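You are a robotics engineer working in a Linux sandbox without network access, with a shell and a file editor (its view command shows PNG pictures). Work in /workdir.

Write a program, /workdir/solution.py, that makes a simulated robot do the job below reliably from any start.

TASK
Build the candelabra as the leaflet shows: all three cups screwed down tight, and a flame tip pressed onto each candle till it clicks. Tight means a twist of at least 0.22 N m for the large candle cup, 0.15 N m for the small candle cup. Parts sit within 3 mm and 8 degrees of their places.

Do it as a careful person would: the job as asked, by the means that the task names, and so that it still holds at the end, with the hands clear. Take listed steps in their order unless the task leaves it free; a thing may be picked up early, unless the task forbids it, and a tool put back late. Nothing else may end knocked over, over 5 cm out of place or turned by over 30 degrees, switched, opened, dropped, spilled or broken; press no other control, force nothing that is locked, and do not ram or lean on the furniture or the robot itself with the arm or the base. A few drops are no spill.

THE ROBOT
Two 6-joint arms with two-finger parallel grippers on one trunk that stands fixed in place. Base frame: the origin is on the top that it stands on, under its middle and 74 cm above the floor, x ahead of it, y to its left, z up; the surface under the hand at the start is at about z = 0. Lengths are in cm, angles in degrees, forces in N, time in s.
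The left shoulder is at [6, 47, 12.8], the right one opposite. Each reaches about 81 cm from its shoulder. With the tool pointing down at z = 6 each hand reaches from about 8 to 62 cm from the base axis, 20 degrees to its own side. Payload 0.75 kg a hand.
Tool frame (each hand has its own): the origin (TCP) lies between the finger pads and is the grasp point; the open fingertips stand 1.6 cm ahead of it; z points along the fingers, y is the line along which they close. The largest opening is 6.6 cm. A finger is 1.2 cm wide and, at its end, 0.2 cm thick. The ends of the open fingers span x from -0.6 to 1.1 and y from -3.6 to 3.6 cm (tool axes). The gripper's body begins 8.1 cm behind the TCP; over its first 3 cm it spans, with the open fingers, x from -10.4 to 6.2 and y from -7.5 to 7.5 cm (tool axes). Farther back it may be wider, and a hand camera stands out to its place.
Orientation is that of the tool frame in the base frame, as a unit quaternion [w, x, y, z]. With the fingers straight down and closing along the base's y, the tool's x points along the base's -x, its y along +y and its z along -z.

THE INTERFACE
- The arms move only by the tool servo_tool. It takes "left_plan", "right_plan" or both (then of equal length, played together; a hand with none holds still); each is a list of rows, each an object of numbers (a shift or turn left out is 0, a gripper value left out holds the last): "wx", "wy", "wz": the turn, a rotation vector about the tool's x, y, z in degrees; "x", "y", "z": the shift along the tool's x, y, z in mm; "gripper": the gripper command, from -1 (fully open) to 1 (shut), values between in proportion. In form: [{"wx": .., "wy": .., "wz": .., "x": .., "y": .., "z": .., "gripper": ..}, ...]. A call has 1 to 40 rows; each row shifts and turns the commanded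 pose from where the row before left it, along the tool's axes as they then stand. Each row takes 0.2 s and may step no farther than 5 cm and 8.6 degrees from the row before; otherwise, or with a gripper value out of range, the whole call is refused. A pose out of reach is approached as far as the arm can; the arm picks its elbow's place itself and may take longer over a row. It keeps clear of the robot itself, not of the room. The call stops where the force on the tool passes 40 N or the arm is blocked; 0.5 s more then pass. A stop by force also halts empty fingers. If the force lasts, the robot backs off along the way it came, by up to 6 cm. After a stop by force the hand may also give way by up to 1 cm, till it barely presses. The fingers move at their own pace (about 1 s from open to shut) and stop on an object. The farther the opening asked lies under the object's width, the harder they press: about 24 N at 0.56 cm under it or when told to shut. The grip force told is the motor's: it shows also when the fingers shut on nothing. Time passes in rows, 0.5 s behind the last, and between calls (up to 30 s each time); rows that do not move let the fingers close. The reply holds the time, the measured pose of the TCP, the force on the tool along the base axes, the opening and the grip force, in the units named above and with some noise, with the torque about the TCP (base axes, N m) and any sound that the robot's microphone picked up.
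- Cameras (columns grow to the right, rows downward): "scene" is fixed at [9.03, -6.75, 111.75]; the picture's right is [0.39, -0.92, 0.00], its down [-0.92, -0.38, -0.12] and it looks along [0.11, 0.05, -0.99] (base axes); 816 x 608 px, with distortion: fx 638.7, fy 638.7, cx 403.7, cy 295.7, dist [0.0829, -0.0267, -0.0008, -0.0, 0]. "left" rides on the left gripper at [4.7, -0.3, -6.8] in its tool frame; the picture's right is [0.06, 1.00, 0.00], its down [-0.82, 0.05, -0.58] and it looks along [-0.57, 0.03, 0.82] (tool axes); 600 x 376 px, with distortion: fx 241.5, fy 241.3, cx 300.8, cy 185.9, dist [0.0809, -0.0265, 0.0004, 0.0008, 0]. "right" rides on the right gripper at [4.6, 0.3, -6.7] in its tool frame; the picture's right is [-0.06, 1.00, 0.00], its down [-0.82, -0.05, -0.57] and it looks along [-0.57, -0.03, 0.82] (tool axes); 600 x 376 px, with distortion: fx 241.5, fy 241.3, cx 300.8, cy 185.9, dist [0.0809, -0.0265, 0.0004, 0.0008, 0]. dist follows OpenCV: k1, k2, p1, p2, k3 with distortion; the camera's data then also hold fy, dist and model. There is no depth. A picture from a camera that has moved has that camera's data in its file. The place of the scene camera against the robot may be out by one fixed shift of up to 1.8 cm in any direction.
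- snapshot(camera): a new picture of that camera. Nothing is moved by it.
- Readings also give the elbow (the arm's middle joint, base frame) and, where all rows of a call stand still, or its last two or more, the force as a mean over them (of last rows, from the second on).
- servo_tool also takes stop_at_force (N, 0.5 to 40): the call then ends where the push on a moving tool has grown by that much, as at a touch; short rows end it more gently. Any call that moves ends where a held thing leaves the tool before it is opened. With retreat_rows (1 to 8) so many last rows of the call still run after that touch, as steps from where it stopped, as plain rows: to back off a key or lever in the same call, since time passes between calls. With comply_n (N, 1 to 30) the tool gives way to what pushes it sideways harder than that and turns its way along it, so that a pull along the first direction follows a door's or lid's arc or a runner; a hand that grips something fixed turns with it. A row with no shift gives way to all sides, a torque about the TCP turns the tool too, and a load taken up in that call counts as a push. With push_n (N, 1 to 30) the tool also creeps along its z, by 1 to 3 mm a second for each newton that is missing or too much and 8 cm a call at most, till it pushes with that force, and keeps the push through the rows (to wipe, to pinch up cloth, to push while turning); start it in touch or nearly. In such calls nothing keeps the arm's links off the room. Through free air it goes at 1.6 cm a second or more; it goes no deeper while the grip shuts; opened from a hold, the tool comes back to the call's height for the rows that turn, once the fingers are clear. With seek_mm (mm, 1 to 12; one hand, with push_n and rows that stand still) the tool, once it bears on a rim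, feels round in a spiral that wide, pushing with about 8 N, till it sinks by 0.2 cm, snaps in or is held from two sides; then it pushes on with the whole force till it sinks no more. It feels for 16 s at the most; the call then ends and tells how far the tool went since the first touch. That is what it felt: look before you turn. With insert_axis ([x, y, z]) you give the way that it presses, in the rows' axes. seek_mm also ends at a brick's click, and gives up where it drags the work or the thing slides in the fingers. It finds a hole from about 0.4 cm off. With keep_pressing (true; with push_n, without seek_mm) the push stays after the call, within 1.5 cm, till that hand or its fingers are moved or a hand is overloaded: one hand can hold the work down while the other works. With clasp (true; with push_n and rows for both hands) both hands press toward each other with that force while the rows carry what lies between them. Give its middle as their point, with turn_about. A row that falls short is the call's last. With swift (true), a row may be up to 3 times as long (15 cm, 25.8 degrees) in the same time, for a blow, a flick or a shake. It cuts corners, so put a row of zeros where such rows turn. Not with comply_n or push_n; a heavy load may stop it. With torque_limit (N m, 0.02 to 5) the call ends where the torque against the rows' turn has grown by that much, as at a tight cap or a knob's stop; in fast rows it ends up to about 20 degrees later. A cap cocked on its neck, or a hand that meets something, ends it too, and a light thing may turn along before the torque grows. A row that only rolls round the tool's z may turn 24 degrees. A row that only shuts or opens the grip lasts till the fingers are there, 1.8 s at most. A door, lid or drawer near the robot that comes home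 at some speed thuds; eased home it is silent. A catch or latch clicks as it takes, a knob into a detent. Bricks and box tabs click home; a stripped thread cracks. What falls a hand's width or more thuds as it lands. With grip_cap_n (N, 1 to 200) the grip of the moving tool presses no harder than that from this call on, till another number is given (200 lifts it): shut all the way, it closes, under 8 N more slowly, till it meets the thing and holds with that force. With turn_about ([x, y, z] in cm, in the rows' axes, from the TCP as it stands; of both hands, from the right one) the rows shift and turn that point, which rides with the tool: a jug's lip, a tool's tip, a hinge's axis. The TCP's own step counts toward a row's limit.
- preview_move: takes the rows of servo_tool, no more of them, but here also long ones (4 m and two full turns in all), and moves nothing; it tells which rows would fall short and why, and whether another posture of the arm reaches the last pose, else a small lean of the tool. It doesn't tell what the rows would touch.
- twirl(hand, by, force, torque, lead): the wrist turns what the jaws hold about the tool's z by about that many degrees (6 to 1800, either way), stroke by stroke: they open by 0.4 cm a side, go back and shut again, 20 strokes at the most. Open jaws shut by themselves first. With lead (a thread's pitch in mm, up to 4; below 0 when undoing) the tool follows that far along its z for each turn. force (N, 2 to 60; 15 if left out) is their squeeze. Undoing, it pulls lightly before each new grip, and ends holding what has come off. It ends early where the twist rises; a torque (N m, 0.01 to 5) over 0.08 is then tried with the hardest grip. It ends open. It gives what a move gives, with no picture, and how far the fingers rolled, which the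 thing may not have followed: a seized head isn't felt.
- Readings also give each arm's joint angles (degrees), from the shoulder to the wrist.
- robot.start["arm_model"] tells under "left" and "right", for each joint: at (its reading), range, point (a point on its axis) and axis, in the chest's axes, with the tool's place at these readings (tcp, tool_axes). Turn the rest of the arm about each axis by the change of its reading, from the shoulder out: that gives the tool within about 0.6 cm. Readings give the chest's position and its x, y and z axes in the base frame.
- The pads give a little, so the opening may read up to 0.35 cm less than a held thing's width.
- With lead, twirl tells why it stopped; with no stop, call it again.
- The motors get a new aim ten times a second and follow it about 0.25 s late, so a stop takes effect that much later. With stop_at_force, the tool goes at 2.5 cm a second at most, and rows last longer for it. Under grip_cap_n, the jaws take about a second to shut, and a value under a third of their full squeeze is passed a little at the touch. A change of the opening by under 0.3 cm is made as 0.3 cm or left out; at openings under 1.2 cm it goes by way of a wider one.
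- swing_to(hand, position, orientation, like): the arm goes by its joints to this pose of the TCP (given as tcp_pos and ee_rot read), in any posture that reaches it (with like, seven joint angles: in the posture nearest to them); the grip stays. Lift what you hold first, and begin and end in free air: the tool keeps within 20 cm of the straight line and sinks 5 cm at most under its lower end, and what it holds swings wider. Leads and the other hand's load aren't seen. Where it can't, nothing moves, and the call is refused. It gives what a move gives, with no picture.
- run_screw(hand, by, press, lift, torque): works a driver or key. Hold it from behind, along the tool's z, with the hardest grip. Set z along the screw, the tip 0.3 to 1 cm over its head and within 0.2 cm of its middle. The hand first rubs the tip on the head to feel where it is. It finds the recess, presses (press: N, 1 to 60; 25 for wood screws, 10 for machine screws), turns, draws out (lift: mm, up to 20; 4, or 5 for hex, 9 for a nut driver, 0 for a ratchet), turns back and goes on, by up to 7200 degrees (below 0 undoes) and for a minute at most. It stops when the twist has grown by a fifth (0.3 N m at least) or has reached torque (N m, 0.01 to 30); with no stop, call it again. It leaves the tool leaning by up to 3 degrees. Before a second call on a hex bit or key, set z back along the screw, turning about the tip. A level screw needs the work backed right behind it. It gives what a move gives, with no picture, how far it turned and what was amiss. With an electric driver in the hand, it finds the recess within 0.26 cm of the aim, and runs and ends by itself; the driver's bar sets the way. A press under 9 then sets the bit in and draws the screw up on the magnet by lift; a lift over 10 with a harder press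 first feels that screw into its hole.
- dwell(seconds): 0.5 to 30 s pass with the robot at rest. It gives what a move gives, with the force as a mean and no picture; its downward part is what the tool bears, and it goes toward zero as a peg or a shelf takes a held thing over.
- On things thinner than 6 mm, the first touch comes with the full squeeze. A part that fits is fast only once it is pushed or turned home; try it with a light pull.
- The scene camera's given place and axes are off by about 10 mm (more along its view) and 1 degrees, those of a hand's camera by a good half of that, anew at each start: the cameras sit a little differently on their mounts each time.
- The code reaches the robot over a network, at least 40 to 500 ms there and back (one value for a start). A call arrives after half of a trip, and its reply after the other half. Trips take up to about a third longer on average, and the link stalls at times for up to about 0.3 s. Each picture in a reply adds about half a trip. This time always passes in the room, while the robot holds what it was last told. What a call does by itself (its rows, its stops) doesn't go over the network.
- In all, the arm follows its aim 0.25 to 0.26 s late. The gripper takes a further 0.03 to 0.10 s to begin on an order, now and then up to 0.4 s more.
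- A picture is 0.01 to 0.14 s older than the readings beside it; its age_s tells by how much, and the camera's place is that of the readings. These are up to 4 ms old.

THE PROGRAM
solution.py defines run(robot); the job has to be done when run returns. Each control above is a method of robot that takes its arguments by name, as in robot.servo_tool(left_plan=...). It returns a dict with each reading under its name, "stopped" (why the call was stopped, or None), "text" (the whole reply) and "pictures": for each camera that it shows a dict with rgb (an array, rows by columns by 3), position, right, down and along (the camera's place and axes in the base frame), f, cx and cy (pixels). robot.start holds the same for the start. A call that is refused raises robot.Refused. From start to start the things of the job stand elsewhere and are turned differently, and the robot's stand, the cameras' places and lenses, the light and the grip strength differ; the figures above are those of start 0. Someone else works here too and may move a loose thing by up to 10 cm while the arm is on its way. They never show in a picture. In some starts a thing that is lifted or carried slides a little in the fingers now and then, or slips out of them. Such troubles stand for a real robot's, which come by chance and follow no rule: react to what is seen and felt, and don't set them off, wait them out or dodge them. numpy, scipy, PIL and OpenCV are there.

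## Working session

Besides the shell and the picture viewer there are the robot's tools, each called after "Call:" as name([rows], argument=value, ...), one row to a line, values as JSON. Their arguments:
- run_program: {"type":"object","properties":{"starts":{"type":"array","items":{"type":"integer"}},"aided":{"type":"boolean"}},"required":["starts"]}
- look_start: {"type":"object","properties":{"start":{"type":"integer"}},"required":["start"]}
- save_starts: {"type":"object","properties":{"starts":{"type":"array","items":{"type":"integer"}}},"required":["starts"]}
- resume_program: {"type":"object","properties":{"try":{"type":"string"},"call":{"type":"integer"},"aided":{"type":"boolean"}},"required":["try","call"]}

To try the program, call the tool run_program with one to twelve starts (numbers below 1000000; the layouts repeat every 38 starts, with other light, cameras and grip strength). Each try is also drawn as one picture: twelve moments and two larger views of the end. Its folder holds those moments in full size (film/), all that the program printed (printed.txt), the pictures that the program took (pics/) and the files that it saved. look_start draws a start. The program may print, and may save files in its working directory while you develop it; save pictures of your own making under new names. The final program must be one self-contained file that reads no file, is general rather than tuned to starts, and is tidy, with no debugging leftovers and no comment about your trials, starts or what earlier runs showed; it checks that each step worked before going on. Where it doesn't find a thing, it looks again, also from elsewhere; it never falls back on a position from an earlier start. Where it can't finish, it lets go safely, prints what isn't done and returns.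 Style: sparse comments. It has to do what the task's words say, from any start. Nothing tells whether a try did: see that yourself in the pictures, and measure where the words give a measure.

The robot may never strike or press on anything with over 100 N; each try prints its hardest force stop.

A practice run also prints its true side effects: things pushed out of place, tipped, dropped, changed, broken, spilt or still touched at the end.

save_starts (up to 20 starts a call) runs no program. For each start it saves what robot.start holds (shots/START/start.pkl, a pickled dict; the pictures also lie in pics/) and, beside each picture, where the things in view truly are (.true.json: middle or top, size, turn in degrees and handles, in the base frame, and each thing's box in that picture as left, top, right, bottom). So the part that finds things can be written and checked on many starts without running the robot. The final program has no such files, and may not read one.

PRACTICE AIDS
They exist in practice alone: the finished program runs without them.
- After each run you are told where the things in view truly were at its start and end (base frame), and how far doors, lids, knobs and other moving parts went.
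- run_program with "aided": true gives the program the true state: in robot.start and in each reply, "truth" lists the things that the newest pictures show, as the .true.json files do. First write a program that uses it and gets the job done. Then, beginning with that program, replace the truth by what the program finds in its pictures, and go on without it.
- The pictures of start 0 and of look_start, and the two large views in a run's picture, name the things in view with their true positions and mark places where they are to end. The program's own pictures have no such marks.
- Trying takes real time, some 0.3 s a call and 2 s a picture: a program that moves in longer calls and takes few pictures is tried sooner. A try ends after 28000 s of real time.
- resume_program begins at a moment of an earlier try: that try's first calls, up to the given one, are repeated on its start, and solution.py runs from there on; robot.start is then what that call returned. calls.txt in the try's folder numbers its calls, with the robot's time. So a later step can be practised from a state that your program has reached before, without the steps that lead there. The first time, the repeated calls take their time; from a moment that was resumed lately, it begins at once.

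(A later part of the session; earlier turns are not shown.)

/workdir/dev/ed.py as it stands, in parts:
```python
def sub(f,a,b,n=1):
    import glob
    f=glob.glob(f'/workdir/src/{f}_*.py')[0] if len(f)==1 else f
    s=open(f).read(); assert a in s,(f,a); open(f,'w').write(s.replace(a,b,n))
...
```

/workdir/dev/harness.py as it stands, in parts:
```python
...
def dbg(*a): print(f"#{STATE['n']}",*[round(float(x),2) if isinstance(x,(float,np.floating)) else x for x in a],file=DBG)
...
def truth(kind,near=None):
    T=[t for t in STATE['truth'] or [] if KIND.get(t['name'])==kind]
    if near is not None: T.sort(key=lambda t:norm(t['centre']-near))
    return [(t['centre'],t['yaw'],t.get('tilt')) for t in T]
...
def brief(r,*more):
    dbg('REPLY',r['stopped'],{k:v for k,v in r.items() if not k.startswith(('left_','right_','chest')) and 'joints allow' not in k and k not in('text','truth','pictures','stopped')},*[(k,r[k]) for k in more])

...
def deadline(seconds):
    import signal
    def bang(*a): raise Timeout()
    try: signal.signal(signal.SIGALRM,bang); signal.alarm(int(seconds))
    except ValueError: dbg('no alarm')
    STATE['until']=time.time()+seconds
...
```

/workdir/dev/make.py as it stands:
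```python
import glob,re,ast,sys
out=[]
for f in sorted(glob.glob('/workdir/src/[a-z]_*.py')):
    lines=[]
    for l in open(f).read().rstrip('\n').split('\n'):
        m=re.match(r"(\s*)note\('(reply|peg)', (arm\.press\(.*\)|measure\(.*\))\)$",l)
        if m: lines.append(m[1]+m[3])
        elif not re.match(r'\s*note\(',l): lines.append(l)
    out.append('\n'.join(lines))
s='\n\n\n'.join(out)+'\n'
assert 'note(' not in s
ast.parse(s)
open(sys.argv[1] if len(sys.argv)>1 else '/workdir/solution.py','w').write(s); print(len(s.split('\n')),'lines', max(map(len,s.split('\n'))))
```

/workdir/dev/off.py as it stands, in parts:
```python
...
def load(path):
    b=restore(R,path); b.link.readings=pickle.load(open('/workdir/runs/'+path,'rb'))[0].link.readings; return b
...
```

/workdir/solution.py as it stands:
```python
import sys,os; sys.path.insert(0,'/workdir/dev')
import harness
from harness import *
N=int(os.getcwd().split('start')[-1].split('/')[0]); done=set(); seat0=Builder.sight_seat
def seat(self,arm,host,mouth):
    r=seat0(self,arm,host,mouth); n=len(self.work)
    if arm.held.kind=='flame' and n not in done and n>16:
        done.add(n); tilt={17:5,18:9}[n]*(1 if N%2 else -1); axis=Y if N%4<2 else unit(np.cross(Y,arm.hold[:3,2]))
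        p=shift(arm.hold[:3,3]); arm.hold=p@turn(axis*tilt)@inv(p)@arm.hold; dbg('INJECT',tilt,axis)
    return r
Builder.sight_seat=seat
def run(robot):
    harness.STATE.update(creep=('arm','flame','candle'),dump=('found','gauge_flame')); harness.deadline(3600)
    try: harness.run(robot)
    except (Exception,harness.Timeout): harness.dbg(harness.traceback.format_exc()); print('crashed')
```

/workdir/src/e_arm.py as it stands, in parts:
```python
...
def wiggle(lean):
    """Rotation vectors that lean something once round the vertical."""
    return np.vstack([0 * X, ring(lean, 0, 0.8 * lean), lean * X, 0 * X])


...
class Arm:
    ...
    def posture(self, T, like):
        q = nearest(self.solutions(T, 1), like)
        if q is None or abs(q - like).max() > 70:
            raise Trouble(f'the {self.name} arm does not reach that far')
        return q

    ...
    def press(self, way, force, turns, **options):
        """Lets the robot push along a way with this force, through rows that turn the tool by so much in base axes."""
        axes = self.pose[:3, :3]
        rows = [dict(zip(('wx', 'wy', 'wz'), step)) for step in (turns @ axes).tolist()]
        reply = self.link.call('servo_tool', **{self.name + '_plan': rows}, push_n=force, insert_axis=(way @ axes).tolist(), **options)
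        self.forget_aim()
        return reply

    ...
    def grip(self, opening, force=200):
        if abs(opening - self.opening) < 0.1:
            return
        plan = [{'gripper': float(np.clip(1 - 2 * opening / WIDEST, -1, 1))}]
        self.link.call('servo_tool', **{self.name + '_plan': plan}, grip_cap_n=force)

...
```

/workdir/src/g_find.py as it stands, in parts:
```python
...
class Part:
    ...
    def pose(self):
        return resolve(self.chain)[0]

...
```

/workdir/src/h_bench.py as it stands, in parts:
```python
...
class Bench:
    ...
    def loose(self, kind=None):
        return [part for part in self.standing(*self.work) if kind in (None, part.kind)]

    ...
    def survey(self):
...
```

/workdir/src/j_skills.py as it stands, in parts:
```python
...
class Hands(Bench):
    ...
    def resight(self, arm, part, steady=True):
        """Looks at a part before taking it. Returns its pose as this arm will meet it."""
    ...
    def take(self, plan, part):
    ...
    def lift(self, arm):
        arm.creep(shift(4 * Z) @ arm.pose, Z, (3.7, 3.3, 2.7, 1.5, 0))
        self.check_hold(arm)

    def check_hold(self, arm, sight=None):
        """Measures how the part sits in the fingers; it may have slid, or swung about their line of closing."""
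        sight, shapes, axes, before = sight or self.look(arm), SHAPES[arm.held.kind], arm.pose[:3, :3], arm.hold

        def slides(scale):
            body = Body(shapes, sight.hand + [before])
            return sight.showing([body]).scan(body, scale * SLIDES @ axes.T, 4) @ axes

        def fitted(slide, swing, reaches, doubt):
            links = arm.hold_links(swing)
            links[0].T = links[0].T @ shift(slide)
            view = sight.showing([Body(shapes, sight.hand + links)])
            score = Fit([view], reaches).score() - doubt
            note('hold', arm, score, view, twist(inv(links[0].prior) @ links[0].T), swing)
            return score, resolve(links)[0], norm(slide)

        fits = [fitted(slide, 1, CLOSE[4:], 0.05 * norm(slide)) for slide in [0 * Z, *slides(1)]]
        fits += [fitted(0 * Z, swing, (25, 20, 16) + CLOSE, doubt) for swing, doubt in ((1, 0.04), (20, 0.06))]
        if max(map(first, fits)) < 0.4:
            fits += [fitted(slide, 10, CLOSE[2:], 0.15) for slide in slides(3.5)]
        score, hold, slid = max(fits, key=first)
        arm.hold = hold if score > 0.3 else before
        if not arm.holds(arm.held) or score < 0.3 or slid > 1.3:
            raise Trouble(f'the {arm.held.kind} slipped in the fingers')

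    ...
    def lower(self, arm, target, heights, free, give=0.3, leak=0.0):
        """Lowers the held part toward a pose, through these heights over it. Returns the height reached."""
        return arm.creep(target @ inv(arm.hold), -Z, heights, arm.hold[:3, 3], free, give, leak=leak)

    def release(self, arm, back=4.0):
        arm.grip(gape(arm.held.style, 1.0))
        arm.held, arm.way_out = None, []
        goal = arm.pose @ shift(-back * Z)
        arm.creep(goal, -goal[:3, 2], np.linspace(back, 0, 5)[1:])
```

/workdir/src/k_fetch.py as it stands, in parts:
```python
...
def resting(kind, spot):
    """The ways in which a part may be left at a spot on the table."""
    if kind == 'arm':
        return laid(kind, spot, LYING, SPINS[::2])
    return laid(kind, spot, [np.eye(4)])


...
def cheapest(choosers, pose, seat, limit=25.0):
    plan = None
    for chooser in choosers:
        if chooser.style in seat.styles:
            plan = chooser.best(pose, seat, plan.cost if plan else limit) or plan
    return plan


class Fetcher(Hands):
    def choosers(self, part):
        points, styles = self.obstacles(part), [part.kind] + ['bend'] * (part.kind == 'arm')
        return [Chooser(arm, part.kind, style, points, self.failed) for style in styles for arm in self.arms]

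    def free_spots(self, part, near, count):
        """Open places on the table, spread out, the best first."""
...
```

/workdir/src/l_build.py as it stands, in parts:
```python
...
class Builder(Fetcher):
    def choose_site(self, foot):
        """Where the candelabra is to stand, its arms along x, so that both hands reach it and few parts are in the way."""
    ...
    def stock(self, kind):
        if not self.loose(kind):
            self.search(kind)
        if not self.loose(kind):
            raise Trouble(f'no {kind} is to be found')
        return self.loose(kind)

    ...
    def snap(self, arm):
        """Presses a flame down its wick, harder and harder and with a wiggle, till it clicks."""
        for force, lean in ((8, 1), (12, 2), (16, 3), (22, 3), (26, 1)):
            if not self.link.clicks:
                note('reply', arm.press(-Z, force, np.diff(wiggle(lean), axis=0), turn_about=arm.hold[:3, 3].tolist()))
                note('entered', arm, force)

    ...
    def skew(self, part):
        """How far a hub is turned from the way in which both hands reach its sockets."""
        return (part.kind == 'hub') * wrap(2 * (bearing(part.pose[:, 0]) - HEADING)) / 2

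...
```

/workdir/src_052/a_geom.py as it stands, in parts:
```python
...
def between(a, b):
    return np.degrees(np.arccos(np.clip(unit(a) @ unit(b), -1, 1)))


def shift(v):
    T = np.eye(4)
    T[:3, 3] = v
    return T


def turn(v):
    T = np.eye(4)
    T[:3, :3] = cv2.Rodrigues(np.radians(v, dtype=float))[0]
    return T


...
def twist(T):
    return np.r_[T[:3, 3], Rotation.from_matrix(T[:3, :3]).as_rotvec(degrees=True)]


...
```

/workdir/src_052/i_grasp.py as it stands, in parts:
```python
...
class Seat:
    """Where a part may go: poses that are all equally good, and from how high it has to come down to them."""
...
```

```bash
cd /workdir && cat > dev/exp_c.py <<'EOF'
import sys,os; sys.path.insert(0,'/workdir/dev')
import harness,core
from harness import *
def run(robot):
    deadline(900)
    try:
        b=Builder(robot); b.survey(); b.site=b.choose_site(b.stock('foot')[0])
        for part in b.loose('flame'):
            spots=b.free_spots(part,part.centre*[1,1,0],4)
            plan=None
            for s in spots:
                plan=cheapest(b.choosers(part),part.pose,Seat(resting('flame',s),4,0),14)
                if plan: break
            if plan: break
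        b.take(plan,part); b.lift(plan.arm); arm=plan.arm
        b.go(arm,arm.posture(shift(3*Z)@plan.pose@inv(arm.hold),plan.put))
        b.lower(arm,plan.pose,(2.2,1.5,1,.6,.3,.1,-.1,-.3),.5,.25)
        dbg('before',(arm.pose@arm.hold)[:3,3],truth('flame',arm.pose[:3,3])[:1])
        b.link.clicks=0
        for force,lean in ((8,1),(12,2),(16,3),(22,3),(26,1)):
            P=arm.pose@arm.hold
            r=arm.press(-Z,force,np.diff(wiggle(lean),axis=0),turn_about=arm.hold[:3,3].tolist()); brief(r,arm.name+'_force')
            dbg(force,twist(inv(P)@arm.pose@arm.hold),truth('flame',arm.pose[:3,3])[:1])
        b.release(arm); b.resight(arm,part,False)
    except (Exception,Timeout): dbg(traceback.format_exc()); print('crashed')
EOF
cp dev/exp_c.py solution.py
```

```text
(no output)
```

Call:
run_program(starts=[127], aided=true)

```text
start 127: the program ran to its end; ended at 165 s after 90 calls; force stops 1, the hardest at 42 N; side effects: none; picture: runs/056_start127/film.png
truly, at the start (base frame, cm): candelabra foot middle [37.6, -14.3, 9.9], turned -80.0 degrees; vase column middle [15.8, -18.5, 2.4], turned -69.0 degrees; column bead middle [22.4, -13.6, 1.0], turned 4.0 degrees; arm hub middle [23.9, 28.6, 1.4], turned 101.0 degrees; upper column middle [30.5, -54.3, 2.8], turned -161.0 degrees; large drip pan middle [36.7, -37.5, 2.6], turned -90.0 degrees; candle arm middle [50.5, -0.2, 0.7], turned 128.0 degrees; small drip pan middle [36.7, -46.0, 2.6], turned -90.0 degrees; candle arm middle [35.4, -4.0, 0.7], turned 1.0 degrees; small drip pan middle [36.7, -29.0, 2.6], turned -90.0 degrees; battery candle middle [11.6, -6.5, 3.4], turned 6.0 degrees; battery candle middle [26.7, -38.3, 3.4], turned 155.0 degrees; battery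 candle middle [18.6, -26.9, 3.4], turned 107.0 degrees; large candle cup middle [16.8, -5.5, 1.7], turned -145.0 degrees; small candle cup middle [55.0, -34.5, 1.7], turned 29.0 degrees; small candle cup middle [27.2, -19.6, 1.7], turned -61.0 degrees
truly, at the end (base frame, cm): candelabra foot middle [37.6, -14.3, 9.9], turned -80.0 degrees; vase column middle [15.8, -18.5, 2.4], turned -69.0 degrees; column bead middle [22.4, -13.6, 1.0], turned 4.0 degrees; upper column middle [30.5, -54.3, 2.8], turned -161.0 degrees; large drip pan middle [36.7, -37.5, 2.6], turned -90.0 degrees; candle arm middle [50.5, -0.2, 0.7], turned 128.0 degrees; small drip pan middle [36.7, -46.0, 2.6], turned -90.0 degrees; candle arm middle [35.4, -4.0, 0.7], turned 1.0 degrees; small drip pan middle [36.7, -29.0, 2.6], turned -90.0 degrees; battery candle middle [11.6, -6.5, 3.4], turned 6.0 degrees; battery candle middle [26.7, -38.3, 3.4], turned 155.0 degrees; battery candle middle [18.6, -26.9, 3.4], turned 107.0 degrees; large candle cup middle [16.8, -5.5, 1.7], turned -145.0 degrees; small candle cup middle [55.0, -34.5, 1.7], turned 29.0 degrees; small candle cup middle [27.2, -19.6, 1.7], turned -61.0 degrees; flame tip middle [34.0, 22.0, 3.7], turned -91.0 degrees
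crashed
```

```bash
cd /workdir && cut -c1-330 runs/056_start127/debug.txt | tail -30; cat runs/056_start127/printed.txt; tail -8 runs/056_start127/calls.txt | cut -c1-250
```

```text
#49 FOUND [('bead', array([ 23.3, -13.3,   1. ]), np.float64(0.0), [([22.4, -13.6, 1.0], 4.0, 0)]), ('hub', array([24.51, 28.97,  1.38]), np.float64(0.0), [([23.9, 28.6, 1.4], 101.0, 0)]), ('flame', array([34.62,  8.3 ,  3.7 ]), np.float64(0.0), []), ('large cup', array([17.63, -5.24,  1.7 ]), np.float64(0.0), [([16.8, -5.5, 1.7
#49 bundle [np.float64(0.79), np.float64(0.8)]
#49 FOUND [] missing []
#49 bundle [np.float64(0.79), np.float64(0.81)]
#49 FOUND [] missing []
#52 resight flame 0.88 [34.66  8.29  3.7 ] tilt 0.01 []
#56 resight flame 0.9 [34.65  8.29  3.7 ] tilt 0.0 []
#63 reached -0.35 (array([-0.01, -0.21,  0.34]), array([-0.39, -0.42, -0.09]))
#70 hold flame [0.75 0.77 0.72 0.36 0.25 0.73 0.69] open 1.35 [-0.21  0.02  0.09 -0.29  0.39 -0.08]
#79 before [23.89  7.95 -0.09] []
#80 REPLY None {'time': 148.4} ('left_force', [-1.4, 1.0, 15.6])
#80 8 [ 0.05  0.    0.    0.38  0.12 -0.07] []
#81 REPLY None {'time': 150.9} ('left_force', [-3.1, 2.9, 16.1])
#81 12 [ 0.02  0.   -0.01 -0.11 -0.12  0.34] []
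#82 REPLY None {'time': 153.6} ('left_force', [-3.2, 6.0, 20.8])
#82 16 [ 0.05  0.01  0.    0.2  -0.41  0.21] []
#83 REPLY None {'time': 156.1} ('left_force', [-5.4, 10.0, 31.2])
#83 22 [ 0.07 -0.02 -0.01 -0.07 -0.06  0.45] []
#84 STOP servo_tool stopped in row 10 (left hand): the force on the tool passed its limit at 42 N (the readings are from after the stop); the commanded pose is now the measured one
#84 REPLY stopped in row 10 (left hand): the force on the tool passed its limit at 42 N (the readings are from after the stop); the commanded pose is now the measured one {'time': 159.0, 'stops so far': '1, the hardest at 42 N', 'stopped in row 10 (left hand)': 'the force on the tool passed its limit at 42 N (the readings are fr
#84 26 [ 0.05  0.03  0.02  0.08 -0.58  0.16] []
#90 resight flame 0.0 [34.65  8.29  3.7 ] tilt 0.0 []
#90 Traceback (most recent call last):
  File "solution.py", line 24, in run
    b.release(arm); b.resight(arm,part,False)
                    ~~~~~~~~~^^^^^^^^^^^^^^^^
  File "/workdir/src/j_skills.py", line 58, in resight
    raise Trouble(f'the {part.kind} is not where it was')
core.Trouble: the flame is not where it was

crashed
83 156.1 s servo_tool
84 159.0 s servo_tool
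85 160.0 s servo_tool
86 161.2 s servo_tool
87 162.4 s servo_tool
88 163.6 s servo_tool
89 164.8 s servo_tool
90 164.8 s snapshot
```

```bash
cd /workdir && cat dev/off.py | head -40; cat dev/ed.py; python3 - <<'EOF'
import sys; sys.path.insert(0,'dev')
from ed import *
sub('l','((8, 1), (12, 2), (16, 3), (22, 3), (26, 1))','((8, 1), (12, 2), (16, 3), (20, 3), (23, 1))')
EOF
cat > dev/t12.py <<'EOF'
import sys; sys.path.insert(0,'/workdir/dev')
from off import *
for run in ('055_start127','055_start191','055_start152'):
  for n in (16,17,18):
    b=load(f'{run}/ck_{n}.pkl')
    if isinstance(b,tuple): b=b[0]
    step,part=STEPS[n-1],b.work[n]
    t=time.time()
    seat = Seat([part.pose @ turn(-Z * b.skew(part))], 0, 0, b.seat(step).tilts, styles=[part.kind])
    plan = cheapest(b.choosers(part), part.pose, seat)
    print(run,n,part.kind,plan and (plan.arm.name,round(plan.cost,1),round(between(-plan.grip[:3,2],Z))),round(time.time()-t,1))
EOF
python3 dev/t12.py
```

```text
import sys,os; sys.path.insert(0,'/workdir/dev'); os.chdir('/tmp')
from harness import *
import harness
class R:
    start={}
    class Refused(Exception): pass
    def preview_move(**k): return {'text':'every row is in reach','stopped':None}
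def load(path):
    b=restore(R,path); b.link.readings=pickle.load(open('/workdir/runs/'+path,'rb'))[0].link.readings; return b
def setq(arm,q):
    T=arm.shoulder@forward(q); r=arm.link.readings; m=-arm.side
    r[arm.name+'_joint angles']=list(np.insert(np.array(q)*[m,1,1,m,1,m],2,0)); r[arm.name+'_tcp_pos']=list(T[:3,3]); r[arm.name+'_ee_rot']=list(np.roll(Rotation.from_matrix(T[:3,:3]).as_quat(),1)); arm.aim=T
def desc(p): return p and f"{p.arm.name} {p.style} c{p.cost:.1f} tilt{between(-p.grip[:3,2],Z):.0f} to {p.pose[:3,3].round(1)} pick {p.pick} put {p.put}"
def topview(b,paths=()):
    k=7; im=np.full((90*k,140*k,3),30,np.uint8)
    def px(p): return int((70-p[1])*k),int((80-p[0])*k)
    for p in b.fixed: cv2.circle(im,px(p),2,(int(min(255,70+p[2]*12)),)*3,-1)
    for q in b.parts:
        for p in q.cloud(): cv2.circle(im,px(p),1,(0,160,255),-1)
    for P in paths:
        for p in P: cv2.circle(im,px(p),2,(0,255,0),-1)
    cv2.imwrite('/workdir/v/a.png',im)
def sub(f,a,b,n=1):
    import glob
    f=glob.glob(f'/workdir/src/{f}_*.py')[0] if len(f)==1 else f
    s=open(f).read(); assert a in s,(f,a); open(f,'w').write(s.replace(a,b,n))
def cut(f,a,b,new):
    import glob
    f=glob.glob(f'/workdir/src/{f}_*.py')[0] if len(f)==1 else f
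    s=open(f).read(); i=s.index(a); j=s.index(b,i+1) if b else len(s); open(f,'w').write(s[:i]+new+s[j:])
055_start127 16 flame ('right', np.float64(1.2), 15) 0.4
055_start127 17 flame ('right', np.float64(1.4), 15) 0.3Traceback (most recent call last):
  File "/workdir/dev/t12.py", line 5, in <module>
    b=load(f'{run}/ck_{n}.pkl')
  File "/workdir/dev/off.py", line 9, in load
    b=restore(R,path); b.link.readings=pickle.load(open('/workdir/runs/'+path,'rb'))[0].link.readings; return b
  File "/workdir/dev/harness.py", line 70, in restore
    b,STATE['n']=pickle.load(open('/workdir/runs/'+path,'rb')); b.link.robot=robot; b.link.readings=robot.start; STATE['truth']=robot.start.get('truth'); b.__class__=Builder
                             ~~~~^^^^^^^^^^^^^^^^^^^^^^^^^^^^
FileNotFoundError: [Errno 2] No such file or directory: '/workdir/runs/055_start127/ck_18.pkl'
```

```bash
cd /workdir && python3 - <<'EOF'
import re,glob,collections
import numpy as np
D=collections.defaultdict(list)
for f in glob.glob('runs/05[0-5]_start*/debug.txt')+glob.glob('runs/049_start*/debug.txt'):
    for l in open(f):
        m=re.match(r'#(\d+) hold ([a-z ]+) \[([^\]]*)\]',l)
        if m:
            v=[float(x) for x in m[3].split()]
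            D[m[2]].append((max(v),f.split('/')[1],m[1]))
for k,v in D.items():
    v.sort(); print(k,len(v),[(a,b[-8:],c) for a,b,c in v[:5]])
EOF
```

```text
small cup 100 [(0.51, 'start107', '892'), (0.53, 'start113', '1106'), (0.55, 'start113', '1101'), (0.57, 'start122', '993'), (0.6, 'start123', '1344')]
bead 55 [(0.58, 'start109', '232'), (0.61, 'start107', '194'), (0.61, 'start153', '245'), (0.64, 'start114', '202'), (0.64, 'start153', '239')]
foot 93 [(0.68, 'start152', '150'), (0.69, 'start114', '70'), (0.71, 'start113', '107'), (0.72, 'start123', '233'), (0.73, 'start122', '70')]
vase 53 [(0.51, 'start114', '118'), (0.56, 'start152', '196'), (0.58, 'start114', '112'), (0.58, 'start152', '185'), (0.59, 'start113', '148')]
hub 60 [(0.51, 'start113', '292'), (0.52, 'start127', '333'), (0.54, 'start114', '274'), (0.56, 'start113', '295'), (0.57, 'start113', '300')]
upper column 54 [(0.21, 'start152', '417'), (0.24, 'start152', '421'), (0.25, 'start114', '342'), (0.28, 'start152', '419'), (0.28, 'start152', '423')]
large pan 45 [(0.55, 'start147', '454'), (0.61, 'start113', '434'), (0.63, 'start107', '384'), (0.68, 'start107', '387'), (0.7, 'start107', '394')]
large cup 63 [(0.62, 'start113', '546'), (0.63, 'start113', '540'), (0.66, '_start43', '70'), (0.66, 'start152', '660'), (0.69, 'start120', '493')]
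arm 175 [(0.21, 'start114', '661'), (0.53, 'start113', '772'), (0.54, 'start122', '716'), (0.55, 'start113', '784'), (0.55, 'start122', '704')]
small pan 75 [(0.65, 'start107', '744'), (0.66, 'start122', '869'), (0.68, 'start147', '770'), (0.69, 'start113', '831'), (0.69, 'start147', '841')]
candle 120 [(0.43, 'start107', '1398'), (0.48, 'start122', '1264'), (0.48, 'start122', '1270'), (0.49, 'start120', '1130'), (0.5, 'start107', '1401')]
flame 112 [(0.61, 'start157', '1559'), (0.62, 'start122', '1439'), (0.65, 'start122', '1504'), (0.65, 'start153', '673'), (0.65, 'start147', '1498')]
```

```bash
cd /workdir && python3 - <<'EOF'
import sys; sys.path.insert(0,'dev')
from ed import *
sub('j','hold if score > 0.3 else before','hold if score > 0.36 else before')
sub('j','or score < 0.3 or slid > 1.3','or score < 0.36 or slid > 1.3')
EOF
python3 dev/make.py && python3 -m pyflakes solution.py 2>/dev/null; python3 -c "
import importlib.util,time
t=time.time(); s=importlib.util.spec_from_file_location('s','solution.py'); m=importlib.util.module_from_spec(s); s.loader.exec_module(m); print('ok',time.time()-t)"; wc -l solution.py; grep -n "note(\|open(\|dbg" solution.py; head -30 solution.py; rm -rf src_057; cp -r src src_057; cp solution.py solution_057.py
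```

```text
2419 lines 135
ok 0.523841142654419
2418 solution.py
"""Builds the candelabra. Lengths are in cm, angles in degrees, poses are 4x4 matrices."""
import collections
import contextlib
import copy
import functools
import itertools
import math

import cv2
import numpy as np
from numpy.linalg import norm
from scipy import ndimage, optimize
from scipy.spatial import ConvexHull, cKDTree
from scipy.spatial.transform import Rotation

X, Y, Z = np.eye(3)


def first(row):
    return row[0]


def unit(v):
    return v / np.maximum(norm(v, axis=-1, keepdims=True), 1e-12)


def wrap(angle):
    return (angle + 180) % 360 - 180
```

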